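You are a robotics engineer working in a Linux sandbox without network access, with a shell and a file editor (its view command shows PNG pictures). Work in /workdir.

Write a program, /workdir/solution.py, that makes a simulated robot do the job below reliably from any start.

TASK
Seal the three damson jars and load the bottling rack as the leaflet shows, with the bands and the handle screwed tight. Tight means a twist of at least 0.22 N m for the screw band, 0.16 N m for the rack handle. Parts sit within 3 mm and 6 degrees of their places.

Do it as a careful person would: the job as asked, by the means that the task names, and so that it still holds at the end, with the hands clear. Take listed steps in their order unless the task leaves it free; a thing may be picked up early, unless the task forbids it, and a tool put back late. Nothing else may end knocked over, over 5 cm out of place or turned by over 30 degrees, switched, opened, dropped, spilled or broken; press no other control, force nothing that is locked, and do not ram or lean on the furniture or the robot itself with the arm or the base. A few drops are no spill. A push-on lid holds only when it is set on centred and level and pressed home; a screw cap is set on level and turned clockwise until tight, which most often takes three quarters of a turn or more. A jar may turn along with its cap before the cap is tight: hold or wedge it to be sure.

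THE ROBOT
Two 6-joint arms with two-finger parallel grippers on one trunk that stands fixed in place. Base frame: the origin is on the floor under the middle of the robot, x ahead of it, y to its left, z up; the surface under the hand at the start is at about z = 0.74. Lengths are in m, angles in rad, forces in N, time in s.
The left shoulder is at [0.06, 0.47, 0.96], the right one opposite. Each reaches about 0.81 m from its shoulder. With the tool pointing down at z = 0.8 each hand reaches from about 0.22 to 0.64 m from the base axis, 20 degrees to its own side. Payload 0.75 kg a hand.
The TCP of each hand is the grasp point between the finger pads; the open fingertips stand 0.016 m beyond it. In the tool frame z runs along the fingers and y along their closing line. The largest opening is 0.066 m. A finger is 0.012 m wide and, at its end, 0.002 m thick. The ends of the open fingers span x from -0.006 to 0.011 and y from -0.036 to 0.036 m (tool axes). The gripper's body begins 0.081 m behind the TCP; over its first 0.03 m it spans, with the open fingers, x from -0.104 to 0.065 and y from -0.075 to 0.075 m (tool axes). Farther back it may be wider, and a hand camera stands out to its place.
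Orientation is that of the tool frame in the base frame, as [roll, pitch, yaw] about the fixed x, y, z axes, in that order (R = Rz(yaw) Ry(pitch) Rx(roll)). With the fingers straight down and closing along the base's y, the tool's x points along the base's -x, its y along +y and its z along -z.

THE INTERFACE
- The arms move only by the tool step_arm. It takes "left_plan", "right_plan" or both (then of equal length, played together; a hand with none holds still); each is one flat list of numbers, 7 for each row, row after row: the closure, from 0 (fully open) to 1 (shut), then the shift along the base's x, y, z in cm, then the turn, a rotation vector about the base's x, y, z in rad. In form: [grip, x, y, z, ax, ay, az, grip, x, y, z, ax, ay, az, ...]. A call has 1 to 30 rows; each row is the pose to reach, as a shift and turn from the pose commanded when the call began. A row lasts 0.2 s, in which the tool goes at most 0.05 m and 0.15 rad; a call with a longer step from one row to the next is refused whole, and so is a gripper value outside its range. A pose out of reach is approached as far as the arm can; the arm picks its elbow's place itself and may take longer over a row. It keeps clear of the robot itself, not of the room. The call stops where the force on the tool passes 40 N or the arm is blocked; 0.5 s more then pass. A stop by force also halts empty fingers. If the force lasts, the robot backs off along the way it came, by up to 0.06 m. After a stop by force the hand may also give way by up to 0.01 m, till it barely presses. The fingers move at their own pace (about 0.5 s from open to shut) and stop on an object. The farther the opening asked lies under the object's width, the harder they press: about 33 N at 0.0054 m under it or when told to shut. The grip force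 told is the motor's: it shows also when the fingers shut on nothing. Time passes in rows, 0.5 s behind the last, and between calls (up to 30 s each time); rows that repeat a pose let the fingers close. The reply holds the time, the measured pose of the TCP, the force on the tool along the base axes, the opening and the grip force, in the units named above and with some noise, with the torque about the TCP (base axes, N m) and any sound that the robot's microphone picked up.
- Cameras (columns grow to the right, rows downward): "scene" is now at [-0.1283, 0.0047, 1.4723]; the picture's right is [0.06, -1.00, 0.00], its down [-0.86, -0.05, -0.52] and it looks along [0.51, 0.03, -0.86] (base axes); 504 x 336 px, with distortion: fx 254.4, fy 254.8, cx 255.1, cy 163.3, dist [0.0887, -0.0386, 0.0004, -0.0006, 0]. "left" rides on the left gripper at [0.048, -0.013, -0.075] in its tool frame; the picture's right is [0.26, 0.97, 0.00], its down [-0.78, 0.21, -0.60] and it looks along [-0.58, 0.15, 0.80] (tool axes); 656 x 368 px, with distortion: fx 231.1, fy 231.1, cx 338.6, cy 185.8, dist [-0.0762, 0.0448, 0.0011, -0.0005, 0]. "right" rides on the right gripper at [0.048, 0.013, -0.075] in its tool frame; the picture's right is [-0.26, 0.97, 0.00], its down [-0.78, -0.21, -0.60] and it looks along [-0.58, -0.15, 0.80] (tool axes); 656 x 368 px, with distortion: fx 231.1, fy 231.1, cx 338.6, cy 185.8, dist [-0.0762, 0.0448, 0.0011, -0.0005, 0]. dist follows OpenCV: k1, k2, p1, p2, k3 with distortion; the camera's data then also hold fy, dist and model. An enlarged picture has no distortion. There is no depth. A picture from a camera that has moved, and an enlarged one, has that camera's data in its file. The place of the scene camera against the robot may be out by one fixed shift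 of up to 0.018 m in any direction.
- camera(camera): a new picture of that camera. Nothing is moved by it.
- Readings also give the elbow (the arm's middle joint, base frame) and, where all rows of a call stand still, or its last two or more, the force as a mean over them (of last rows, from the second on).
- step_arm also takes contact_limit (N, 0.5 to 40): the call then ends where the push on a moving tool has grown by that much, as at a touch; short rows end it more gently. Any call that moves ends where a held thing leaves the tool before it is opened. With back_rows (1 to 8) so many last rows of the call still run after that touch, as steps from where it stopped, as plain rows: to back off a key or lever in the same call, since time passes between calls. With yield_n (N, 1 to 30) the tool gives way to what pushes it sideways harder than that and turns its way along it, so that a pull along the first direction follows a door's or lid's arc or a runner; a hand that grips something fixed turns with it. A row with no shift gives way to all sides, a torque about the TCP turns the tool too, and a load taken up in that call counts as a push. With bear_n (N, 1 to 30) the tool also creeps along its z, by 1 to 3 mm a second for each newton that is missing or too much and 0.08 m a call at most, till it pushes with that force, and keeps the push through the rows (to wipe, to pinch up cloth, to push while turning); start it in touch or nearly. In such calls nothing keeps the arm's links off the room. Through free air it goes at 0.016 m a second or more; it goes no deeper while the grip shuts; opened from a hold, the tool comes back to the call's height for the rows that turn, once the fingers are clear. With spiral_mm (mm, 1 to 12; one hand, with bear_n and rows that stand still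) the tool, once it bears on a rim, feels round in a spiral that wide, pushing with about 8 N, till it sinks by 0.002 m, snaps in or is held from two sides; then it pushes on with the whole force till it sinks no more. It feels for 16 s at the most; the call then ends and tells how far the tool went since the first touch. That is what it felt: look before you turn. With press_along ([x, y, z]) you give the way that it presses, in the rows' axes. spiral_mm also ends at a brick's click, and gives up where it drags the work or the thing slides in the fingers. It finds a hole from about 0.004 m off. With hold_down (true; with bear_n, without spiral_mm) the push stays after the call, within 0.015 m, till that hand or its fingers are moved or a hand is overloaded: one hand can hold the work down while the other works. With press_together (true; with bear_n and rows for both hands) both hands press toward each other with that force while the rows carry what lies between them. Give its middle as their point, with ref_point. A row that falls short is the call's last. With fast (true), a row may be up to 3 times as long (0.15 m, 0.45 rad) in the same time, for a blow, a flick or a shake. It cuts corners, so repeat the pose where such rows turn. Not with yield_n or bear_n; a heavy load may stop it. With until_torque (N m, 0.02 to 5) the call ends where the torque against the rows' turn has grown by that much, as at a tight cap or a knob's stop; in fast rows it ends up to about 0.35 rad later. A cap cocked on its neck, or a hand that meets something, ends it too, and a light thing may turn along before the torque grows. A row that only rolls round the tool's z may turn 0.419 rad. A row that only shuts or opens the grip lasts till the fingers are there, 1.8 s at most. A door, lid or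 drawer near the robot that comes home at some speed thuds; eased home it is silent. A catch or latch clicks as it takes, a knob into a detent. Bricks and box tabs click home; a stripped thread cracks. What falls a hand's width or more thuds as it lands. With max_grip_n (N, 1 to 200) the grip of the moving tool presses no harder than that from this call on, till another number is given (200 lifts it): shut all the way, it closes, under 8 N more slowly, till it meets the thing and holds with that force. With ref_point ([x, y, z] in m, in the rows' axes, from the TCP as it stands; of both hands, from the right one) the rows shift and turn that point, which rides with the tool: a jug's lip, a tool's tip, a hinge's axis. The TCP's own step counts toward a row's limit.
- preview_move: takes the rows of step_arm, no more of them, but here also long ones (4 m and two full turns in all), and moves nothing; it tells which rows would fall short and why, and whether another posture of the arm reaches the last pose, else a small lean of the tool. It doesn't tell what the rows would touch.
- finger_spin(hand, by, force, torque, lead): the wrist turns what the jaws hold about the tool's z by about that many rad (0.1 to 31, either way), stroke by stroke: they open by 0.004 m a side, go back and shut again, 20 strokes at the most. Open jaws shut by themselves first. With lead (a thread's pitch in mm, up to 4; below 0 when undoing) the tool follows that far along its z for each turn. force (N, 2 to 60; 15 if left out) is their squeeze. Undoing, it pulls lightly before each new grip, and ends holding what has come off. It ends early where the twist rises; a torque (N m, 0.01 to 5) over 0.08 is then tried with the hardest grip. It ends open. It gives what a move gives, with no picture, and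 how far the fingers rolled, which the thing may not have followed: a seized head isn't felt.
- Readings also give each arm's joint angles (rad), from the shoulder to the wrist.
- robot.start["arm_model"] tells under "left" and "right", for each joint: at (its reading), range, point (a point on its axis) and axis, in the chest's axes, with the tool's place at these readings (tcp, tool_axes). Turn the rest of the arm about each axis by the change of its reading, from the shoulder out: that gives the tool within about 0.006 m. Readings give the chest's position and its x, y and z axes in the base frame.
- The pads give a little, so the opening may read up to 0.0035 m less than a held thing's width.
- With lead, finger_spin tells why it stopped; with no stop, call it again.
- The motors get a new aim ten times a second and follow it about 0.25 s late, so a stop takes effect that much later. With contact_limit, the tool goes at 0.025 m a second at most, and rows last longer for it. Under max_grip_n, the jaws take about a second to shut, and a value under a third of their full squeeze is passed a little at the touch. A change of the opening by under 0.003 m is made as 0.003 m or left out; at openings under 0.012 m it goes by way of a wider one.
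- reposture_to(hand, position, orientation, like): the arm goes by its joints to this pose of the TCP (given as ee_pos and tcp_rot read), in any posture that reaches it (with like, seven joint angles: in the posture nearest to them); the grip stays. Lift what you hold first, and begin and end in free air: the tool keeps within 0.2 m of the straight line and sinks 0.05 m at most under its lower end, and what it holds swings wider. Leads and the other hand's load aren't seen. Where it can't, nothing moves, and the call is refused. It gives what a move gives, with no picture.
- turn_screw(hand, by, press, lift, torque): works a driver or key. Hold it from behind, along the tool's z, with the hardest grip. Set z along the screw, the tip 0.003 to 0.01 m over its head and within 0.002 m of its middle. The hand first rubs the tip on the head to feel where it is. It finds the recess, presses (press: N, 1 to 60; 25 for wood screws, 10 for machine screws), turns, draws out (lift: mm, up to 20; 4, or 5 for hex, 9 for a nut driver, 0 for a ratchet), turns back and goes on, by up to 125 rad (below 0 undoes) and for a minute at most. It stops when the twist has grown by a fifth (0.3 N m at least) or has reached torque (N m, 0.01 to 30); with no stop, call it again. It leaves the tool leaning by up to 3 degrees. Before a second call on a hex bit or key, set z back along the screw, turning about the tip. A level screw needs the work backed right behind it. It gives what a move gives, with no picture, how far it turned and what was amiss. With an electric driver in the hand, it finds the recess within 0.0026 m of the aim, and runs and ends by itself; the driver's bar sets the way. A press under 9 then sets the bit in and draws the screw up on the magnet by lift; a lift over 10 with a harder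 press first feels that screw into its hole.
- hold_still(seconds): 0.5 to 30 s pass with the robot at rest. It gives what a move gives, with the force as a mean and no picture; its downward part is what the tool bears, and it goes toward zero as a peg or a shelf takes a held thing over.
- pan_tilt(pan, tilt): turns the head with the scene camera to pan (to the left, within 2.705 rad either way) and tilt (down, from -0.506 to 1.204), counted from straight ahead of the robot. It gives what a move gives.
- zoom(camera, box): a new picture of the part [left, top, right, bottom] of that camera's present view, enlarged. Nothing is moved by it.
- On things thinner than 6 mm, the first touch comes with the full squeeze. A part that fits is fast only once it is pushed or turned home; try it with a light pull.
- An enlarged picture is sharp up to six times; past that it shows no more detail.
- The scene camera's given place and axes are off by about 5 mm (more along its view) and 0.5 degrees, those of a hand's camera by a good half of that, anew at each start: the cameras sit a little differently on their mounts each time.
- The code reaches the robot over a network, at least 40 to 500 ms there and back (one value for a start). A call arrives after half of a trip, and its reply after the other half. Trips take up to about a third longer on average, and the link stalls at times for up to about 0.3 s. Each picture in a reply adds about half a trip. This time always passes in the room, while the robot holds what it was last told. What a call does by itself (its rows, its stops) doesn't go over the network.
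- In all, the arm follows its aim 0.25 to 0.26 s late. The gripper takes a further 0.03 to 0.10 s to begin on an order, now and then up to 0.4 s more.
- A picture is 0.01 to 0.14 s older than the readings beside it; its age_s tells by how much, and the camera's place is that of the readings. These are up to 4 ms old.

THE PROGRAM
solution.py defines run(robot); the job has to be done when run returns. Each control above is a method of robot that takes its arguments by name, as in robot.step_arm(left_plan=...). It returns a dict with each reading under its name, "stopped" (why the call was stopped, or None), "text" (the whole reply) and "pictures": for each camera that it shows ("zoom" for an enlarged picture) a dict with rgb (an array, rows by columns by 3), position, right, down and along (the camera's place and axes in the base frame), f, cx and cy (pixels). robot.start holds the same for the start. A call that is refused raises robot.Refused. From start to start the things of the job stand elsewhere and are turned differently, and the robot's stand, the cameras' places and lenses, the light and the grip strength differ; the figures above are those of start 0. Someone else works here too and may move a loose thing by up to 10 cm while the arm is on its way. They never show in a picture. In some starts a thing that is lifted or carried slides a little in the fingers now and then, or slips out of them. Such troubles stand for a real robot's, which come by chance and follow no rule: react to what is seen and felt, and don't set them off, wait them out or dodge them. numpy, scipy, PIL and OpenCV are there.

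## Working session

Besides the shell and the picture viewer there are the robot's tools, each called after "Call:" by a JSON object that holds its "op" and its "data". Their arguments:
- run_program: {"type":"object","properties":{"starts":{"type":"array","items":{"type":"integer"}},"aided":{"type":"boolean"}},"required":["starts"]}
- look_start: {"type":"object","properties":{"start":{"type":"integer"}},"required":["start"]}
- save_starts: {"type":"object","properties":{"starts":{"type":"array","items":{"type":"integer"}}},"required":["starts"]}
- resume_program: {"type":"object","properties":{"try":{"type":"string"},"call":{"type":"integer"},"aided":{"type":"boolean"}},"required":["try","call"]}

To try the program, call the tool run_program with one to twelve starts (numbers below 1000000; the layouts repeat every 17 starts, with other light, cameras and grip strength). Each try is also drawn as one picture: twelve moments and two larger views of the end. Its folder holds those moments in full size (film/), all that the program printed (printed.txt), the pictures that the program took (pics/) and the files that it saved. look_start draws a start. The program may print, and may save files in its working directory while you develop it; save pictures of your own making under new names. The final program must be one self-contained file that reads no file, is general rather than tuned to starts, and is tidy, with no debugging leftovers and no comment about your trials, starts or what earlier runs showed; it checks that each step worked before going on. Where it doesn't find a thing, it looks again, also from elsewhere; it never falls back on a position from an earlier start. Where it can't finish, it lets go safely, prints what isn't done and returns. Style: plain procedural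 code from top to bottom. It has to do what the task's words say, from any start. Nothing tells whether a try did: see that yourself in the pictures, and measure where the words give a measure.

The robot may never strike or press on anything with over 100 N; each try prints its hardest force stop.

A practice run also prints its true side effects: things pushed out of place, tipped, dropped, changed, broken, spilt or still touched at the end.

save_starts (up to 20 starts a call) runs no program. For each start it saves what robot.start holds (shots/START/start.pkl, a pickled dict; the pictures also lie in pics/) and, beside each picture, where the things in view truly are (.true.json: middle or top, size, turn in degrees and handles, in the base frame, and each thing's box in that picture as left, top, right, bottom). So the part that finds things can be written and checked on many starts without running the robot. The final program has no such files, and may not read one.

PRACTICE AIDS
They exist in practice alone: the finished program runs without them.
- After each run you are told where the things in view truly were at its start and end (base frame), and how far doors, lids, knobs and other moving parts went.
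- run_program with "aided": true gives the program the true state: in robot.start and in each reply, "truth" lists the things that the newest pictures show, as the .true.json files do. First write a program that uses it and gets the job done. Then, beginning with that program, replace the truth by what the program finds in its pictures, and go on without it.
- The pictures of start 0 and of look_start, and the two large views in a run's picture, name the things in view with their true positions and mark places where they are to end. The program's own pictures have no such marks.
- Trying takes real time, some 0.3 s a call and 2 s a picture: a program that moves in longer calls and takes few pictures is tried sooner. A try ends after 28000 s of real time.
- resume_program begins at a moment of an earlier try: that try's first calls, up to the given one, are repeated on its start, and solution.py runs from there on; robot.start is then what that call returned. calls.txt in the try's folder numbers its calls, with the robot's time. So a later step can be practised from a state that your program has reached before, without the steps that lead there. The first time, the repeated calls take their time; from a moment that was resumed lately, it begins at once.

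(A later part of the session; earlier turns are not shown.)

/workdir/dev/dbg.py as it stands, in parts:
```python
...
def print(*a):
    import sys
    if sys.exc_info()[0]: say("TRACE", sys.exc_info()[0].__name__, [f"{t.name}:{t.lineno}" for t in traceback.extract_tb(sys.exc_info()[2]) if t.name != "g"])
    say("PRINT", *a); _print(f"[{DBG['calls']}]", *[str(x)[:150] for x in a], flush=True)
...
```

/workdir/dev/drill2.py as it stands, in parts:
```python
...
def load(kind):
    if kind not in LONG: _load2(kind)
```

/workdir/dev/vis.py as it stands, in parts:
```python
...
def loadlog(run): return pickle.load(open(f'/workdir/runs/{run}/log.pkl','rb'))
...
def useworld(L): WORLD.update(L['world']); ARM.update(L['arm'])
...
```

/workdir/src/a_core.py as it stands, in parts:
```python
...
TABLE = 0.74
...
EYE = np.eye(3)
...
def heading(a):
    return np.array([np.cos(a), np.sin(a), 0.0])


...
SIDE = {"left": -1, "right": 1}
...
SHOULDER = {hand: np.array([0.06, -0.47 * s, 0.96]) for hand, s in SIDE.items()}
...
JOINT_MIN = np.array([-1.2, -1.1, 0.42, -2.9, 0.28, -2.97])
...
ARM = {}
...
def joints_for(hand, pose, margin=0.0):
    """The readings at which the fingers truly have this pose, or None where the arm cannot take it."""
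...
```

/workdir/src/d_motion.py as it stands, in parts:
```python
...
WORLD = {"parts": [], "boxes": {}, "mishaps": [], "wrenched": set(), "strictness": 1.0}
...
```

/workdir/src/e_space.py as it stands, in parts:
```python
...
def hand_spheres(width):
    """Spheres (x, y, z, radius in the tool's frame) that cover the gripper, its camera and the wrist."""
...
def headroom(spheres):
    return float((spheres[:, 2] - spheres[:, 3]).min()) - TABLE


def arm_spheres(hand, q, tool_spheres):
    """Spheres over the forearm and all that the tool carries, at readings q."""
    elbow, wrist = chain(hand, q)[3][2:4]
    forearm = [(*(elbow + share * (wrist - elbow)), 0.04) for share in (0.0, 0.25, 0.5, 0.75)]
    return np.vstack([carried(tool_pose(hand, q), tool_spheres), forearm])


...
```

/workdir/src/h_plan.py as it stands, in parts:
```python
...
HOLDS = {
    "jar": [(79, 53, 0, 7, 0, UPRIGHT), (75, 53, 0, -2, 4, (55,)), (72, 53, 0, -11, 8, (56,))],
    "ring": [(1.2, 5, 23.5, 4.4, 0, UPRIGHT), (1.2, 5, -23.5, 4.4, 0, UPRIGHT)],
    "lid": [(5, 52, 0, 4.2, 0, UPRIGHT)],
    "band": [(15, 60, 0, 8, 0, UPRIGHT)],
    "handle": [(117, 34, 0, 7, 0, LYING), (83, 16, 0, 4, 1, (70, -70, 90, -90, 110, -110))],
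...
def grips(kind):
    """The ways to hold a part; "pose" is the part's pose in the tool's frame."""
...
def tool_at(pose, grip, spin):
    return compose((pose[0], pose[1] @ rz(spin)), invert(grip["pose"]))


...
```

```bash
cd /workdir && cat > tmp/r3.py <<'EOF'
exec(open('/workdir/dev/vis.py').read())
L=loadlog('044_start14'); useworld(L); WORLD.update(parts=[],boxes={})
JOINT_MIN[2]=0.2; JOINT_MIN[4]=-1
HOLDS['band']=[(15,60,0,8,0,(35,40,45,48,51,55,58))]
for hand in SIDE:
  print(hand,np.degrees(ARM[hand]['errors'][:12]))
  for g in grips('band'):
    out=f"{hand} {np.degrees(g['lean']):.0f}:"
    for d in (0.70,0.72,0.74,0.75,0.76):
        a=SIDE[hand]*0.6
        pose=(np.r_[(SHOULDER[hand]+d*heading(a))[:2],TABLE],EYE)
        best=None
        for spin in np.arange(0,6.28,0.02):
            tool=tool_at(pose,g,spin); q=joints_for(hand,tool,0.0)
            if q is not None and (best is None or q[2]>best[0][2]): best=q,tool
        if best: 
            q,tool=best; around=arm_spheres(hand,q,hand_spheres(g['opening'])); solid=around[around[:,3]>0]
            out+=f" | {d}: q2 {q[2]:.2f} q3 {q[3]:.2f} q4 {q[4]:.2f} h{1e3*headroom(solid):.0f}"
    print(out)
EOF
python3 tmp/r3.py; python3 - <<'EOF'
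import pickle,glob
s=pickle.load(open(glob.glob('/workdir/shots/0/start.pkl')[0],'rb'))
for j in s['arm_model']['left']['joints'] if isinstance(s['arm_model']['left'],dict) and 'joints' in s['arm_model']['left'] else [s['arm_model']['left']]: print(j)
EOF
```

```text
left [ 0.12  0.24  0.47 -1.43  3.12 -1.52 -0.   -0.05 -1.42  2.21 -0.38 -0.  ]
left 35: | 0.7: q2 0.71 q3 0.03 q4 0.59 h43
left 40: | 0.7: q2 0.86 q3 0.03 q4 0.41 h35
left 45: | 0.7: q2 0.98 q3 0.02 q4 0.24 h26 | 0.72: q2 0.79 q3 0.03 q4 0.34 h26
left 48: | 0.7: q2 1.04 q3 0.02 q4 0.14 h21 | 0.72: q2 0.86 q3 0.02 q4 0.23 h21
left 51: | 0.7: q2 1.08 q3 0.02 q4 0.05 h16 | 0.72: q2 0.92 q3 0.02 q4 0.14 h16
left 55: | 0.7: q2 1.14 q3 2.32 q4 -0.03 h8 | 0.72: q2 0.98 q3 0.01 q4 0.01 h8
left 58: | 0.7: q2 1.17 q3 -2.90 q4 0.05 h3 | 0.72: q2 1.02 q3 2.44 q4 -0.02 h3
right [ 0.68  0.44 -0.03 -0.88  0.55  1.67 -0.   -0.16  0.18 -0.16 -0.49  0.  ]
right 35: | 0.7: q2 0.69 q3 0.01 q4 0.65 h43
right 40: | 0.7: q2 0.85 q3 0.01 q4 0.46 h35
right 45: | 0.7: q2 0.96 q3 0.01 q4 0.29 h26 | 0.72: q2 0.76 q3 0.01 q4 0.39 h26
right 48: | 0.7: q2 1.02 q3 0.01 q4 0.19 h21 | 0.72: q2 0.84 q3 0.01 q4 0.29 h21
right 51: | 0.7: q2 1.07 q3 0.01 q4 0.10 h16 | 0.72: q2 0.90 q3 0.01 q4 0.19 h16
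right 55: | 0.7: q2 1.12 q3 2.14 q4 0.01 h8 | 0.72: q2 0.97 q3 -0.00 q4 0.06 h8
right 58: | 0.7: q2 1.16 q3 -2.89 q4 0.09 h3 | 0.72: q2 1.01 q3 2.26 q4 0.02 h3
{'at': [1.05976, 0.32306, 0.0, 1.15907, 0.00017, 1.67098, 1.05662], 'range': [[-3.05433, 3.05433], [-1.81514, 1.22173], [0.0, 0.0], [0.03491, 3.10669], [-3.05433, 3.05433], [-1.8326, 2.19911], [-3.05433, 3.05433]], 'point': [[0.06, 0.47, -0.048], [0.06, 0.47, 0.0], [0.06, 0.47, 0.0], [0.1342, 0.3377, 0.2656], [0.2316, 0.1639, 0.2833], [0.2803, 0.077, 0.2921], [0.2797, 0.0781, 0.1874]], 'axis': [[0.0, 0.0, -1.0], [0.8723, 0.489, 0.0], [0.0, 0.0, 0.0], [0.8723, 0.489, 0.0], [-0.4871, 0.8688, -0.0886], [0.8723, 0.489, -0.0002], [0.0058, -0.01, 0.9999]], 'slides': [False, False, False, False, False, False, False], 'tcp': [0.2792, 0.079, 0.0924], 'tool_axes': [[-1.0, 0.0024, 0.005], [0.0024, 0.9999, 0.01], [-0.005, 0.01, -0.9999]]}
```

```bash
cd /workdir && cat src/g_find.py
```

```text
# ---------------------------------------------------------------- finding things on the table

COUNT = {"jar": 3, "handle": 1, "band": 3, "lid": 3, "ring": 3, "thermometer": 1}
# What gives a part away: how high up its axis that lies (mm), its radius (mm), the least share of that disc that shows
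# it, and how far (mm) the part may then be from there.
CLUE = {"rack": (20, 70, 0.05, 50), "jar": (46, 28, 0.2, 32), "handle": (115, 17, 0.4, 14), "band": (11, 28, 0.1, 24),
        "lid": (5, 24, 0.15, 22), "ring": (1, 26, 0.05, 24), "thermometer": (70, 30, 0.04, 38)}
# The tilts (degrees) in which those may lie that do not simply stand.
TILTS = {"ring": (0, 15, 30, 45, 60, 75), "handle": (0, 70, 80, 90, 100, 110),
         "thermometer": (0, 55, 67, 78, 92, 106, 125, 145, 163, 180)}


def mask_robot(view):
    """Mask what the robot's deck and arms cover."""
    rows, cols = view["mask"].shape
    u, v = (np.arange(cols) - view["cx"]) / view["fx"], (np.arange(rows)[:, None] - view["cy"]) / view["fy"]
    eye, R = view["pose"]
    ahead, down = R[0, 0] * u + R[0, 1] * v + R[0, 2], -(R[2, 0] * u + R[2, 1] * v + R[2, 2])
    edge = DECK[0][0] + DECK[1] + 0.004
    for z in (edge[2], TABLE):
        view["mask"] |= (eye[0] - edge[0]) * down + (eye[2] - z) * ahead < 0
    mask = np.uint8(view["mask"])
    for hand in () if "tool" in view else SIDE:
        for *centre, radius in arm_spheres(hand, ARM[hand]["q"], tool_spheres(hand)):
            pixel = np.clip(project(view, centre), -9e3, 9e3).astype(int).tolist()
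            cv2.circle(mask, pixel, int((1.2 * radius + 0.015) / pixel_size(view, np.array(centre))), 1, -1)
    view["mask"] = mask > 0


def colours(view):
    """For each thing that has a colour of its own, where the view shows it; the table, cooler than wood, is the measure."""
    if "colours" not in view:
        pixels = project(view, table_grid(0.01))
        bare = in_view(dict(view, mask=view["mask"] | silhouette(view, others_than(), 0.003)), pixels)
        table = sample(view["log"], pixels)[bare if bare.sum() > 10 else in_view(view, pixels)]
        warmth = table[:, 0] - table[:, 2]
        table = np.median(table[np.abs(warmth - np.sort(warmth)[len(warmth) // 4]) < 0.1], axis=0)
        r, g, b = np.moveaxis(view["log"] - table, 2, 0)
        red, yellow, dark = r - g, g - b, r + g + b < -2.4
        view["colours"] = {"ring": (red > 0.45) & (yellow > 0.15), "band": (red < 0.35) & (yellow > 0.52),
                           "lid": (red < -0.12) & (red - 0.6 * yellow < -0.14) & ~dark,
                           "jar": dark & (red - yellow > 0.08) & (yellow < 0.1),
                           "handle": dark & (red - yellow < 0.08) & (yellow < 0.1),
                           "wood": (red > 0.1) & (red < 0.4) & (yellow > 0.16) & (yellow < 0.5)}
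    return view["colours"]


def silhouette(view, parts, grow=0.0):
    """The pixels that the parts (kind and pose) cover, with a margin in m."""
    mask = np.zeros(view["mask"].shape, np.uint8)
    circle = np.array([heading(a) for a in np.arange(16) * np.pi / 8])
    for kind, (p, R) in parts:
        for x, y, r_in, r_out, z0, z1, _ in SHAPE[kind]:
            rims = p + np.vstack([[x, y, z] + (r_out + grow) * circle for z in (z0 - grow, z1 + grow)]) @ R.T
            if ((rims - view["pose"][0]) @ view["pose"][1][:, 2]).min() > 0.02:
                cv2.fillConvexPoly(mask, cv2.convexHull(np.clip(project(view, rims), -9e3, 9e3).astype(np.int32)), 1)
    return mask > 0


def known(*kinds):
    return [(part["kind"], part["pose"]) for part in WORLD["parts"] if part["kind"] in kinds and not part.get("hand")]


def lattice(x, y, z):
    return np.stack(np.meshgrid(x, y, z), -1).reshape(-1, 3) / 1e3


def scan(view, evidence, on, off, yaws, ahead=0.0):
    """The place and turn on the table where a thing's points `on` see most evidence and `off` least, and how well."""
    points, weights = np.vstack([on, off]), np.r_[np.full(len(on), 1 / len(on)), np.full(len(off), -1 / len(off))]
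    places = table_grid(0.01).reshape(-1, 3) + [ahead, 0, 0]
    for blur in (6, 2):
        image, tried = cv2.GaussianBlur(np.float32(evidence & ~view["mask"]), (0, 0), blur), []
        for yaw in yaws:
            scores = sample(image, project(view, places[:, None] + points @ rz(yaw).T)) @ weights
            tried.append((scores.max(), yaw, places[scores.argmax()]))
        score, yaw, place = max(tried, key=lambda trial: trial[0])
        places = place + lattice(np.arange(-14, 15, 2), np.arange(-14, 15, 2), 0)
        yaws = yaw + np.radians(np.arange(-8, 8.1, 1))
    return (place, rz(yaw)), score


def boxes(pose, *spans):
    """Boxes (pose and half size) from their corners in mm in a thing's frame."""
    return [(compose(pose, (np.add(low, high) / 2e3, EYE)), np.subtract(high, low) / 2e3) for low, high in spans]


def mask_leaflet(view):
    """Mask the leaflet, whose drawings look like parts, but not the jars that stand in front of it."""
    for (p, R), half in WORLD["boxes"].get("leaflet", ())[:1]:
        face = p + (half + 0.004) * lattice(-1e3, [-1e3, 1e3], np.linspace(-1e3, 1e3, 9)) @ R.T
        face = face[(face - view["pose"][0]) @ view["pose"][1][:, 2] > 0.02]
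        if len(face):
            hull = cv2.convexHull(np.clip(project(view, face), -9e3, 9e3).astype(np.int32))
            sheet = cv2.fillConvexPoly(np.zeros(view["mask"].shape, np.uint8), hull, 1) > 0
            n = int(0.01 / pixel_size(view, p)) | 1
            dark = np.uint8(colours(view)["jar"] | colours(view)["handle"])
            blobs = cv2.connectedComponents(cv2.morphologyEx(dark, cv2.MORPH_OPEN, np.ones((n, n), np.uint8)))[1]
            standing = np.uint8(np.isin(blobs, blobs[~sheet & (blobs > 0)]))
            view["mask"] |= sheet & (cv2.dilate(standing, np.ones((3 * n, 3 * n), np.uint8)) == 0)


def find_leaflet(view):
    """The leaflet leans back from its lower edge and is known by its printed frames."""
    lean, across = ry(np.radians(28)), np.linspace(-190, 190, 14)
    on = np.vstack([lattice(0, across, [8, 99]), lattice(0, [-206, 0, 206], [25, 50, 75, 125])])
    off = np.vstack([lattice(0, across, -14), lattice(0, [-226, -180, -30, 30, 180, 226], [30, 55])])
    edges = np.linalg.norm(edge_field(view, None, 1.0), axis=2) > 0.2
    pose, score = scan(view, edges, on @ lean.T, off @ lean.T, np.radians(np.arange(-24, 25, 3)), 0.25)
    if score > 0.3:
        WORLD["boxes"]["leaflet"] = boxes((pose[0], pose[1] @ lean), ((-2, -212, 0), (12, 212, 300))) \
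            + boxes(pose, ((60, -212, 0), (200, 212, 110)))


def find_stands(view):
    """The wooden rest of the rings, and the wooden block with its peg and its socket."""
    wood = colours(view)["wood"] | colours(view)["ring"]
    for name, half, top, socket, others in (
            ("ring rest", 125, 10, np.zeros((0, 3)), [((-125, -12, 0), (125, 12, 18))]),
            ("peg block", 80, 20, lattice(50, [-5, 5], [55, 68]), [((39, -11, 0), (61, 11, 70)), ((-50, -5, 0), (-40, 5, 32))])):
        rims = [np.vstack([lattice(np.linspace(-half - out, half + out, 8), [-30 - out, 30 + out], [0, top]),
                           lattice([-half - out, half + out], [-10, 10], [0, top])]) for out in (-3, 4)]
        yaws = np.radians(np.arange(0, 360 if len(socket) else 180, 10))
        pose, score = scan(view, wood, np.vstack([rims[0], socket]), rims[1], yaws)
        if score > 0.25:
            WORLD["boxes"][name] = boxes(pose, ((-half, -30, 0), (half, 30, top)), *others)
            rim = project(view, pose[0] + rims[1] @ pose[1].T).astype(np.int32)
            wood = cv2.fillConvexPoly(np.uint8(wood), cv2.convexHull(rim), 0) > 0


def unexplained(view):
    """The view without the coloured things and the edges of all that is known: what is left is bare metal."""
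    coloured = np.uint8(sum(colours(view)[kind] for kind in ("ring", "band", "lid", "wood")) > 0)
    mask = cv2.erode(coloured, np.ones((5, 5), np.uint8))
    for kind, pose in known("rack", "lid", "ring"):
        for pixel in seen_edges(view, kind, pose, spacing=2.0)[1]:
            cv2.circle(mask, np.clip(pixel, -9e3, 9e3).astype(int).tolist(), 3, 1, -1)
    plain = {key: value for key, value in view.items() if isinstance(key, str)}
    return dict(plain, mask=view["mask"] | (mask > 0) | silhouette(view, known("jar", "handle", "band"), 0.002))


def clues(view, kind):
    """Places that look as if a part of this kind, not known yet, might be there; the best first."""
    along, radius, least, reach = np.array(CLUE[kind]) / [1e3, 1e3, 1, 1e3]
    if kind in colours(view):
        others = known("jar", "band", "handle") if kind == "handle" else known(kind)
        evidence = np.float32(colours(view)[kind] & ~silhouette(view, others, 0.004))
    else:
        evidence = np.linalg.norm(edge_field(view, None, 1.5), axis=2)
    grid = table_grid(0.002, min(along, radius))
    pixels = project(view, grid)
    share = cv2.GaussianBlur(sample(evidence, pixels) * in_view(view, pixels), (0, 0), 0.6 * radius / 0.002)
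    places = []
    while share.max() > least and len(places) < (10 if kind in colours(view) else 24):
        row, col = np.unravel_index(share.argmax(), share.shape)
        cv2.circle(share, (int(col), int(row)), int(max(1.2 * reach, 1.4 * radius) / 0.002), 0, -1)
        places.append(grid[row, col])
    return places


def attitudes(kind):
    """The turns of a part that are worth trying."""
    if kind == "rack":
        return [rz(a) for a in np.radians(np.arange(0, 120, 8))]
    step = np.radians(30 if kind == "ring" else 10)
    return [rz(a) @ ry(tilt) for tilt in np.radians(TILTS.get(kind, (0,)))
            for a in np.linspace(0, 2 * np.pi, max(1, round(2 * np.pi * np.sin(tilt) ** 0.5 / step - 0.2)), endpoint=False)]


def resting(kind, R):
    """The height of a part's foot when it rests on the table, turned by R."""
    return TABLE - min(z * R[2, 2] - r * norm(R[:2, 2]) for _, _, _, r, z0, z1, _ in SHAPE[kind] for z in (z0, z1))


def best_shift(views, kind, pose, shifts, stride, covers):
    """The best match (score, pose) of a part after one of the shifts, which are a stride (m) apart."""
    score = 0
    for view in views:
        pixels = max(1.0, stride / pixel_size(view, middle(kind, pose)))
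        score += match_shifts(view, [(kind, pose)], shifts, float(f"{pixels:.1g}"), covers, 1.3 * max(pixels, 3.0))
    return score.max() / len(views), shifted(pose, shifts[score.argmax()])


def hunt(views, kind, place, reach, lifts, covers):
    """Try a part in all attitudes round a place, this high (mm) over resting; gives the matches, the best first."""
    steps, found = np.linspace(-1e3 * reach, 1e3 * reach, 19), []
    shifts, ray = lattice(steps, steps, lifts), unit(place - views[0]["pose"][0])
    for R in attitudes(kind):
        clue = R[:, 2] * CLUE[kind][0] / 1e3
        foot = place + ray * (resting(kind, R) + clue[2] - place[2]) / ray[2] - clue
        score, pose = best_shift(views, kind, (foot, R), shifts, reach / 9, covers)
        found.append((score * (0.4 + norm(cross(ray, R[:, 2])) if kind == "thermometer" else 1), pose))
    return sorted(found, key=lambda match: -match[0])


def polish(views, kind, pose, reach, sway, covers):
    """Fit a part that may be off by reach (m) and may lean by sway (rad) in any direction."""
    while reach > 0.0012:
        steps, leans = np.linspace(-1e3 * reach, 1e3 * reach, 9), np.linspace(-1e3 * sway, 1e3 * sway, 5)
        poses = [moved(pose, middle(kind, pose), np.r_[0, 0, 0, pose[1] @ lean]) for lean in lattice(leans, leans, 0)]
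        pose = max((best_shift(views, kind, pose, lattice(steps, steps, steps), reach / 4, covers) for pose in poses),
                   key=lambda match: match[0])[1]
        reach, sway = 0.5 * reach, 0.5 * sway
    return align(views, [(kind, pose)], [0.003] * 3 + [0.05] * 3, 0.0, covers)


def quality(views, kind, fit, covers):
    """How convincing a fit is: the share of its edges that are found, less for the wrong colours inside them."""
    shares = []
    for view in views:
        inside = silhouette(view, [(kind, fit["pose"])]) & ~view["mask"]
        if kind in colours(view):
            inside &= ~silhouette(view, covers)
            shares.append(colours(view)[kind][inside].sum() / (inside.sum() + 1) / (0.2 if kind in ("ring", "handle") else 0.4))
        else:
            shares.append(1.25 - 2 * sum(colour[inside].sum() for colour in colours(view).values()) / (inside.sum() + 1))
    axis = fit["pose"][1][:, 2]
    if kind == "ring":
        facing = max(abs(unit(fit["centre"] - view["pose"][0]) @ axis) for view in views)
        shares = np.minimum(shares, min(facing / 0.3, 0.9 + 0.1 * axis[2] ** 8))
    return fit["good"] * min(1.0, np.mean(shares), fit["count"] / 40)


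def candidates(view, kind):
    """Fits of a part to the view wherever it may be, the most convincing first."""
    covers = known("jar", "handle", "band", "thermometer") if kind in FLAT else known("jar")
    searched = unexplained(view) if kind == "thermometer" else view
    matches = [match for place in clues(searched, kind)
               for match in hunt([searched], kind, place, CLUE[kind][3] / 1e3, [0.0], covers)[:3]]
    if kind not in colours(view):
        matches = sorted(matches, key=lambda match: -match[0])[:15]
    height, sway = (0.004, 0.1) if kind in TILTS else (0.012, 0.03) if kind == "rack" else (0.0003, 0.002)
    spread = [0.01, 0.01, height, sway, sway, 0.1]
    fits = [align([view], [(kind, pose)], spread, 0.0, covers, CLUE[kind][3] / 1e4) for _, pose in matches]
    for fit in fits:
        fit["quality"] = quality([view], kind, fit, covers)
    return sorted(fits, key=lambda fit: -fit["quality"])


def plumbed(kind, pose):
    """A jar that seems to lean a little stands upright."""
    return (middle(kind, pose) - HEIGHT[kind] / 2 * UP, EYE) if kind == "jar" and pose[1][2, 2] > 0.96 else pose


def inspect(part):
    """Look at a part that may lie in any way from two sides; tells whether it is there."""
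    kind, views = part["kind"], []
    target = middle(kind, part["pose"])
    choices = [(hand, q, unit(camera_pose(hand, q)[0] - target)) for hand in SIDE if ARM[hand]["held"] is None
               for q in viewpoints(hand, target, 0.25, 0.115)]
    for _ in range(2 if choices else 0):
        hand, q, way = min(choices, key=lambda c: posture_cost(c[1]) - 2 * c[2][2] - sum(
            6 * min(0.7, angle(c[2], view["pose"][0] - target)) + (view["hand"] == c[0]) for view in views))
        park(OTHER[hand])
        travel(hand, q)
        views.append(hand_view(hand, target + 1e3 * (HEIGHT[kind] / 2 + 0.04) * lattice([-1, 1], [-1, 1], 0)))
        mask_robot(views[-1])
    if not views:
        return False
    covers = [(other, pose) for other, pose in others_than(part) if other != "ring"]
    clue = part["pose"][0] + part["pose"][1][:, 2] * CLUE[kind][0] / 1e3
    poses = [part["pose"]] + [pose for _, pose in hunt(views, kind, clue, 0.027, np.arange(0, 41, 4), covers)[:4]]
    fits = [polish(views, kind, pose, 0.007, 0.3 if kind in FLAT else 0.12, covers) for pose in poses]
    score, fit = max(((quality(views, kind, fit, covers), fit) for fit in fits), key=lambda pair: pair[0])
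    part["pose"] = plumbed(kind, fit["pose"])
    return score > WORLD["strictness"] * (0.3 if kind in ("jar", "band") else 0.4)


def missing(kind):
    return COUNT[kind] - sum(part["kind"] == kind for part in WORLD["parts"])


def laid_flat(view, pose):
    """A level ring lies on its rest or else on the table, which settles how far along the line of sight it is."""
    ray = pose[0] - view["pose"][0]
    high, low = (pose[0] + ray * (TABLE + z - pose[0][2]) / ray[2] for z in (0.018, 0.0))
    return high if gap_to_boxes(np.r_[high, 0][None], "ring rest") < 0.012 else low, EYE


def at_open_seat(view, kind, centre):
    """Whether what the view shows at this point may rather be a part that sits in a place thought to be empty."""
    eye = view["pose"][0]
    return any(norm(cross(unit(centre - eye), middle(kind, seat_of(kind, place)) - eye)) < 0.025 for place in open_places(kind))


def gather(view, wary):
    """Add the missing parts that this view shows; when wary, even those that should simply stand are inspected."""
    for kind in [kind for kind in COUNT if missing(kind)]:
        tried = [middle(kind, pose) for _, pose in known(kind)]
        for fit in candidates(view, kind):
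            new = all(norm(fit["centre"] - centre) > 1.4 * RADIUS[kind] for centre in tried)
            likely = fit["quality"] > WORLD["strictness"] * (0.5 if kind in ("ring", "thermometer") else 0.33)
            if missing(kind) and new and likely and not at_open_seat(view, kind, fit["centre"]):
                part = {"kind": kind, "pose": fit["pose"]}
                WORLD["parts"].append(part)
                tried.append(fit["centre"])
                if kind == "ring" and abs(fit["pose"][1][2, 2]) > 0.995 and not wary:
                    part["pose"] = laid_flat(view, fit["pose"])
                elif (wary or kind in TILTS) and not inspect(part):
                    forget(part)


def sweep():
    """Views from the hands over all of the table, beginning where the robot's deck hides it from the head."""
    for x in (0.27, 0.44, 0.61):
        for hand, y in (("left", 0.5), ("left", 0.22), ("right", -0.08), ("right", -0.38)):
            target = np.array([x, y, TABLE])
            choices = viewpoints(hand, target, 0.32, 0.15, 400)
            if choices:
                park(OTHER[hand])
                travel(hand, min(choices, key=lambda q: norm(turn_of(tool_pose(hand, q)[1] @ DOWN.T) * [1, 0.6, 1.5])))
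                view = hand_view(hand, target + lattice([-100, 100], [-150, 150], 0))
                mask_robot(view)
                mask_leaflet(view)
                yield view


def table_view():
    view = scene_view()
    view["pose"] = compose(WORLD.get("head error", (np.zeros(3), EYE)), view["pose"])
    mask_robot(view)
    WORLD["boxes"].pop("leaflet", None)
    find_leaflet(view)
    mask_leaflet(view)
    return view


def find_rack(view):
    """The rack's pose, from this view or else from the hands."""
    for view in itertools.chain([view], sweep()):
        fits = candidates(view, "rack")
        if fits and fits[0]["quality"] > (0.4 if "rack" in WORLD else 0.5):
            return levelled(fits[0]["pose"])
    raise RuntimeError("the rack is not found")


def get_bearings():
    """Find the rack, and by it learn the errors of both arms and of the head's camera."""
    WORLD["parts"], sightings = [], []
    WORLD["rack"] = rack = {"kind": "rack", "pose": find_rack(table_view()), "done": True}
    WORLD["parts"].append(rack)
    for hand in SIDE:
        calibrate_arm(hand, sightings)
    view = scene_view()
    mask_robot(view)
    fit = align([view], [("rack", rack["pose"])], [0.015] * 3 + [0.009] * 3, 0.04, reach=0.003)
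    if fit["good"] < 0.5:
        raise RuntimeError("the head does not see the rack where the hands did")
    WORLD["head error"] = compose(rack["pose"], invert(fit["pose"]))


def gone(view, part):
    """Whether a loose part is plainly no longer where it was."""
    kind, covers = part["kind"], others_than(part)
    shown = in_view(view, seen_edges(view, kind, part["pose"], covers)[1]).sum()
    fit = align([view], [(kind, part["pose"])], [0.005, 0.005, 0.0003] + [0.01] * 3, 0.008, covers)
    seen = quality([view], kind, fit, covers) > 0.35 and norm(fit["motion"][:3]) < 0.009
    return not seen and shown > 0.6 * len(seen_edges(view, kind, part["pose"])[1])


def survey(wary):
    """See from the head where the rack is, which parts have gone and where the missing ones are; gives that view."""
    view, rack = table_view(), WORLD["rack"]
    move_rack(levelled(rack["pose"]))
    fit = align([view], [("rack", rack["pose"])], [0.005, 0.005, 0.001, 0.002, 0.002, 0.03], 0.015, others_than(rack))
    if fit["good"] < 0.45:
        p, R = find_rack(view)
        move_rack((p, max((R @ rz(k * 2 * np.pi / 3) for k in range(3)), key=lambda R: R[:, 0] @ rack["pose"][1][:, 0])))
    elif norm(fit["motion"][:2]) > 0.003:
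        move_rack(levelled(fit["pose"]))
    find_stands(view)
    for part in loose():
        if at_open_seat(view, part["kind"], middle(part["kind"], part["pose"])) or gone(view, part):
            forget(part)
    gather(view, wary)
    return view


def search_table(wary):
    """Look with the hands for the parts that are still missing, and note how far the table is known to reach.

    After a search in vain, the next one settles for poorer matches.
    """
    for view in sweep() if any(missing(kind) for kind in COUNT) else ():
        gather(view, wary)
        if not any(missing(kind) for kind in COUNT):
            break
    WORLD["strictness"] = max(0.5, 0.8 * WORLD["strictness"]) if any(missing(kind) for kind in COUNT) else 1.0
    feet = [middle(*part) for part in others_than()] + [box[0][0] for spans in WORLD["boxes"].values() for box in spans]
    WORLD["table"] = cv2.convexHull(np.float32([*WORLD.get("table", ()), *np.array(feet)[:, :2]])).reshape(-1, 2)
```

```bash
cd /workdir && cat dev/dbg.py dev/drill2.py build.sh; ls dev
```

```text
# ======== DEV ONLY ========
import pickle, time, traceback, os
np.set_printoptions(precision=1, suppress=True, linewidth=200)
DBG = {"n": 0, "calls": 0, "log": [], "views": [], "truth": None, "t0": time.time(), "fits": 0, "last": {}}
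_print = print
def say(*a):
    with open("debug.txt", "a") as f: _print(f"[{DBG['calls']}]", *a, file=f)
def print(*a):
    import sys
    if sys.exc_info()[0]: say("TRACE", sys.exc_info()[0].__name__, [f"{t.name}:{t.lineno}" for t in traceback.extract_tb(sys.exc_info()[2]) if t.name != "g"])
    say("PRINT", *a); _print(f"[{DBG['calls']}]", *[str(x)[:150] for x in a], flush=True)
_order = order
def order(name, **k):
    r = _order(name, **k); DBG["calls"] += 1; DBG["last"] = r
    if r.get("truth") is not None:
        new = r["truth"]; DBG["truth"] = new + [t for t in DBG["truth"] or [] if not any(t["name"] == u["name"] and norm(np.subtract(t["centre"], u["centre"])) < 0.04 for u in new)][:40]; DBG["truth_now"] = new
        for t in r["truth"]: DBG.setdefault("all", {})[t["name"], tuple(np.round(t["centre"], 2))] = t
    DBG["log"].append(dict(n=DBG["calls"], name=name, args=k, r={a: b for a, b in r.items() if a not in ("pictures", "text", "truth")},
                           arm={h: {a: np.copy(ARM[h].get(a)) for a in ("q", "aim", "sag", "band")} for h in ARM}))
    if r.get("stopped"): say("STOPPED", name, r["stopped"])
    for key in r:
        if "sound" in key or "reach" in key or "heard" in key: say("REPLY", key, r[key])
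    return r
def keep_view(view):
    if "id" not in view:
        view["id"] = len(DBG["views"])
        DBG["views"].append(dict({k: view[k] for k in ("pose", "fx", "fy", "cx", "cy", "dist", "q", "tool") if k in view}, id=view["id"], call=DBG["calls"], truth=DBG.get("truth_now"), fits=[],
                                 jpg=cv2.imencode(".jpg", view["rgb"][..., ::-1], [1, 96, cv2.IMWRITE_JPEG_SAMPLING_FACTOR, 0x111111])[1], mask=np.packbits(view["mask"]), shape=view["mask"].shape))
    return DBG["views"][view["id"]]
_hand_view = hand_view
def hand_view(hand, points=None):
    v = _hand_view(hand, points); keep_view(v).update(hand=hand, width=ARM[hand]["width"]); return v
_align = align
def align(views, parts, spread, search=0.0, covers=(), reach=0.001, roll=0.0):
    o = dict(roll=roll); f = _align(views, parts, spread, search, covers, reach, roll)
    if DBG.get("quiet"): return f
    c = middle(*parts[0])
    keep_view(views[0])["fits"].append(dict(parts=parts, spread=spread, search=search, covers=list(covers), reach=reach, o=o, fit=f, now=[(k, moved(p, c, f["motion"])) for k, p in parts]))
    if parts[0][0] != "rack" or f["good"] < 0.6 or "table" in WORLD: say(f"  fit v{views[0]['id']} {parts[0][0]} good {f['good']:.2f} n {f['count']} motion", f["motion"] * 1e3, "at", f["centre"] * 1e3)
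    return f
_solve = solve_errors
def solve_errors(s):
    r = _solve(s)
    if len(s) % 7 == 0: say("  solve", r, WORLD["rack"]["pose"][0] * 1e3)
    return r
NAMES = {"bottling rack": "rack", "damson jar": "jar", "rubber ring": "ring", "glass lid": "lid", "screw band": "band", "rack handle": "handle", "bottling thermometer": "thermometer"}
def truth_near(kind, p):
    T = [t for t in DBG["truth"] or [] if NAMES.get(t["name"]) == kind]
    if not T: return None
    t = min(T, key=lambda t: norm(np.array(t["centre"]) - p)); return (np.array(t["centre"]) * 1e3).round(1).tolist(), t["yaw"], t["tilt"]
def finish():
    if "lens" in ARM.get("left", {}): snap("end")
    pickle.dump(dict(log=DBG["log"], views=DBG["views"], arm={h: {k: v for k, v in a.items() if k != "lens"} for h, a in ARM.items()}, world={k: v for k, v in WORLD.items() if k != "robot"}, extra=DBG.get("extra"), all=DBG.get("all")), open("log.pkl", "wb"))
    print("done", "".join(p["kind"][0].upper() if p.get("tight") else p["kind"][0] for p in WORLD["parts"][1:] if p.get("done")), "t", DBG["last"].get("t"), "real", round(time.time() - DBG["t0"]), "cpu", round(time.process_time()), "pictures", len(DBG["views"]))
def snap(name):
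    arm = {h: dict(a, lens={k: (np.zeros(v.shape[:2] + (0,)) if k == "rgb" else v) for k, v in a["lens"].items() if k in ("rgb", "mask", "pose", "fx", "fy", "cx", "cy", "dist")}) for h, a in ARM.items()}
    pickle.dump((arm, {k: v for k, v in WORLD.items() if k != "robot"}, DBG["calls"]), open(f"snap_{name}.pkl", "wb")); say("snap", name)
def restore(robot):
    import base64
    arm, world, DBG["calls"] = pickle.loads(base64.b64decode(SNAP)); ARM.update(arm); WORLD.update(world, robot=robot); WORLD.setdefault("mishaps", []); take_readings(robot.start)
def guarded(f):
    def run(robot):
        try: f(robot)
        except Exception as e: print("CRASH", repr(e), [f"{t.name}:{t.lineno}" for t in traceback.extract_tb(e.__traceback__)[-5:]])
        finish()
    return run

def quietly(f):
    def g(*a, **k):
        q = DBG.get("quiet"); DBG["quiet"] = True
        try: return f(*a, **k)
        finally: DBG["quiet"] = q
    return g
_candidates = quietly(candidates)
def candidates(view, kind):
    F = _candidates(view, kind); d = keep_view(view); seen = []
    for f in F:
        if all(norm(f["centre"] - g["centre"]) > 0.025 for g in seen) and len(seen) < COUNT.get(kind, 1) + 1: seen.append(f)
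    d["fits"] += [dict(parts=[(kind, f["pose"])], now=[(kind, f["pose"])], covers=[], fit=f) for f in seen]
    say(f"  cand v{d['id']} {kind}", " ".join(f"{f['quality']:.2f}@{(f['centre'] * 1e3).round().astype(int).tolist()}" for f in seen)); return F
_inspect = inspect; _quality = quality
def inspect(part):
    best = []
    def q(views, kind, fit, covers): best.append((_quality(views, kind, fit, covers), len(best), fit, views, covers)); return best[-1][0]
    globals()["quality"] = q
    try: ok = quietly(_inspect)(part)
    finally: globals()["quality"] = _quality
    if best:
        s, _, f, views, covers = max(best)
        for v in views: keep_view(v)["fits"].append(dict(parts=[(part["kind"], f["pose"])], now=[(part["kind"], f["pose"])], covers=covers, fit=f))
        say(f"  inspect v{views[0]['id']} {part['kind']} {ok}", [round(float(b[0]), 2) for b in best], show(part))
    return ok
def show(part):
    k = part["kind"]; m = middle(k, part["pose"]); t = truth_near(k, m - WORLD.get("d", 0))
    return f"{k} {(m * 1e3).round().astype(int).tolist()} tilt {np.degrees(angle(part['pose'][1][:, 2], UP)):.0f}" + (f" err {((m - WORLD.get('d', 0)) * 1e3 - t[0]).round(1).tolist()} t{t[2]}" if t else "")
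_bearings = get_bearings
def get_bearings():
    _bearings(); t = truth_near("rack", np.zeros(3))
    if t: WORLD["d"] = np.r_[WORLD["rack"]["pose"][0][:2] - np.array(t[0][:2]) / 1e3, 0]
    say("bearings", WORLD.get("d", np.zeros(3)) * 1e3, "head", (compose(WORLD["head error"], WORLD["rack"]["pose"])[0] - WORLD["rack"]["pose"][0]) * 1e3, turn_of(WORLD["head error"][1]) * 1e3)

def wrap(name, before=None, after=None):
    f = globals()[name]
    def g(*a, **k):
        if before: before(*a, **k)
        r = f(*a, **k)
        if after: after(r, *a, **k)
        return r
    globals()[name] = g
def mark(*a, **k): DBG["snaps"] = DBG.get("snaps", 0) + 1; snap(f"{DBG['calls']}")
def truth_of(kind, p):
    T = [t for t in DBG.get("truth_now") or [] if NAMES.get(t["name"]) == kind and norm(np.array(t["centre"]) - p) < 0.06]
    t = min(T, key=lambda t: norm(np.array(t["centre"]) - p)) if T else None
    return f"{kind}:{(np.array(t['centre']) * 1e3).round().astype(int).tolist()} y{t['yaw']:.0f} t{t['tilt']}" if t else ""
def truths(part): return truth_of(part["kind"], middle(part["kind"], part["pose"])) + " " + (truth_of("jar", part["pose"][0] - 0.04 * UP) if part["kind"] in FLAT else "")
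wrap("next_move", mark, lambda r, kind: say("PLAN", show(r[0]), r[1][0], "lean", round(np.degrees(grips(r[0]["kind"])[r[1][1]]["lean"])), "w", grips(r[0]["kind"])[r[1][1]]["width"], "->", r[2] if isinstance(r[2], int) else (r[2][0] * 1e3, r[2][1][:, 2])))
wrap("grasp", None, lambda r, hand, part, grip, tool, force: say("gripped", show(part), "width", ARM[hand]["width"], "force", DBG["last"][hand + "_grasp_force"], "off", (r[0] + r[1] @ grip["pad"] - compose(facing(part["pose"], grip, r), (grip["pad"], EYE))[0]) * 1e3, "moved", (tool_pose(hand)[0] - r[0]) * 1e3))
wrap("height_over", None, lambda r, hand, seat: say("  over", (compose(tool_pose(hand), ARM[hand]["held"]["grip"])[0] - seat[0]) * 1e3))
wrap("settle", None, lambda r, hand, pose, point, slack, *a: slack[0] < 0.001 and say("  settled %.1f" % r, (compose(tool_pose(hand), (point, EYE))[0] - compose(pose, (point, EYE))[0]) * 1e3))
wrap("sits", None, lambda r, hand, part, place: say("SITS", r, part["kind"], (part["pose"][0] - seat_of(part["kind"], place)[0]) * 1e3, "tilt %.1f" % np.degrees(angle(part["pose"][1][:, 2], UP)), truths(part)))
wrap("twist", None, lambda r, reply, hand, axis: say("  twist %.2f" % r, "roll lag %.0f" % ((ARM[hand]["aim"] - ARM[hand]["q"])[5] * 1e3), "z %.1f" % (tool_pose(hand)[0][2] * 1e3), "w", ARM[hand]["width"], *[truth_of(k, tool_pose(hand)[0] - dz * UP) for k, dz in (("band", 0), ("jar", .05), ("handle", .05), ("rack", .11))]))
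wrap("strokes", mark, lambda r, part: say("STROKE", r[0][0], round(np.degrees(r[0][1]["lean"])), round(np.degrees(STROKE_STEP * (len(r[0][2]) - 1)))))
wrap("wrench_stance", None, lambda r, part: say("WRENCH", r[0], round(np.degrees(r[1]["lean"])), "toward %.2f" % (r[3] * rz(-0.3) @ r[2][1][:, 1] @ ((WORLD["rack"]["pose"][0] - part["pose"][0]) * [1, 1, 0]) / 0.0662)))
wrap("shows", None, lambda r, view, kind, place: say("SHOWS", r, kind, place, "v", view.get("id")))
wrap("gone", None, lambda r, view, part: r and say("GONE", show(part)))
wrap("close_in", None, lambda r, *a: r > 2.5 and say("  closed in %.1f" % r))
wrap("run_down", None, lambda r, part, most: say("RAN", round(np.degrees(r[0])), r[1]))
wrap("tighten", None, lambda r, part: say("TIGHT", r[0] if r[1] else None))
wrap("straighten", lambda band, place: say("STRAIGHTEN", place, (band["pose"][0] - seat_of("band", place)[0]) * 1e3, np.degrees(band["pose"][1][:, 2]), truths(band)), lambda r, band, place: say("STRAIGHTENED", r))
wrap("draw_in", lambda hand: ARM[hand]["weight"] > 1 and say("  load %.1f" % (1e3 * shoulder_load(hand, ARM[hand]["q"], ARM[hand]["weight"]))), lambda r, hand: r and say("DRAWN IN", tool_pose(hand)[0] * 1e3, truth_of("jar", tool_pose(hand)[0] - 0.06 * UP)))
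wrap("centre_ring", lambda *a: (mark(), say("CENTRE RING")))
wrap("survey", lambda wary: say("SURVEY", wary), lambda r, wary: say("surveyed, missing", {k: missing(k) for k in COUNT if missing(k)}))
wrap("search_table", None, lambda r, wary: say("searched, missing", {k: missing(k) for k in COUNT if missing(k)}))
if os.path.exists("debug.txt"): os.remove("debug.txt")
_tighten2 = tighten
def tighten(part):
    done = DBG.setdefault("drilled", [])
    if part["kind"] != "band" or part["place"] in done: return _tighten2(part)
    done.append(part["place"]); mode = len(done)
    hand, grip, tool, side = wrench_stance(part)
    tool = grasp(hand, part, grip, tool, 200); WORLD["wrenched"].add(("band", part["place"]))
    pivot = np.r_[part["pose"][0][:2], TABLE + 0.015]; hinge = side * unit(cross(UP, rz(-0.3) @ tool[1][:, 1])); n = 0
    for step, (tilt, rise) in enumerate([(9, 3.6), (12, 5), (14, 7), (16, 9), (18, 10), (20, 10), (22, 10), (24, 9), (25, 8)]):
        pose = moved(moved(tool, pivot, np.r_[0, 0, 0, -step * 0.01 * UP]), pivot, np.r_[rise / 1e3 * UP, np.radians(tilt) * hinge])
        if joints_for(hand, pose) is None: break
        twist(glide(hand, pose, 0.004, push=press(2 if tilt < 23 else 6), free=False), hand, UP)
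    say("DRILL", mode)
    if mode == 2: twist(glide(hand, tool, 0.004, free=False), hand, UP)
    let_go(hand, grip["opening"]); WORLD["mishaps"].pop()
    if mode == 1: raise RuntimeError("DRILL")
    return hand, False
_load2 = load
def load(kind):
    if kind not in LONG: _load2(kind)
#!/bin/sh
# ./build.sh            -> final solution.py
# [SNAP=file] ./build.sh dev [files] -> with logging (and an experiment's run())
cd /workdir
if [ "$1" = dev ]; then shift; cat src/[a-z]_*.py dev/dbg.py "$@" > solution.py; echo "run = guarded(run)" >> solution.py
  if [ -n "$SNAP" ]; then echo "SNAP = '$(base64 -w0 $SNAP)'" >> solution.py; python3 -c "import pickle,sys;print('resume at call',pickle.load(open('$SNAP','rb'))[2])"; else echo "SNAP = None" >> solution.py; fi
else cat src/[a-z]_*.py > solution.py; fi
python3 -m py_compile solution.py && wc -l solution.py
data.py
dbg.py
drill.py
drill2.py
e0.py
fit0.py
kin.py
resume.py
t1.py
t10.py
t11.py
t2.py
t3.py
t4.py
t5.py
t6.py
t7.py
t8.py
t9.py
vis.py
x.py
```

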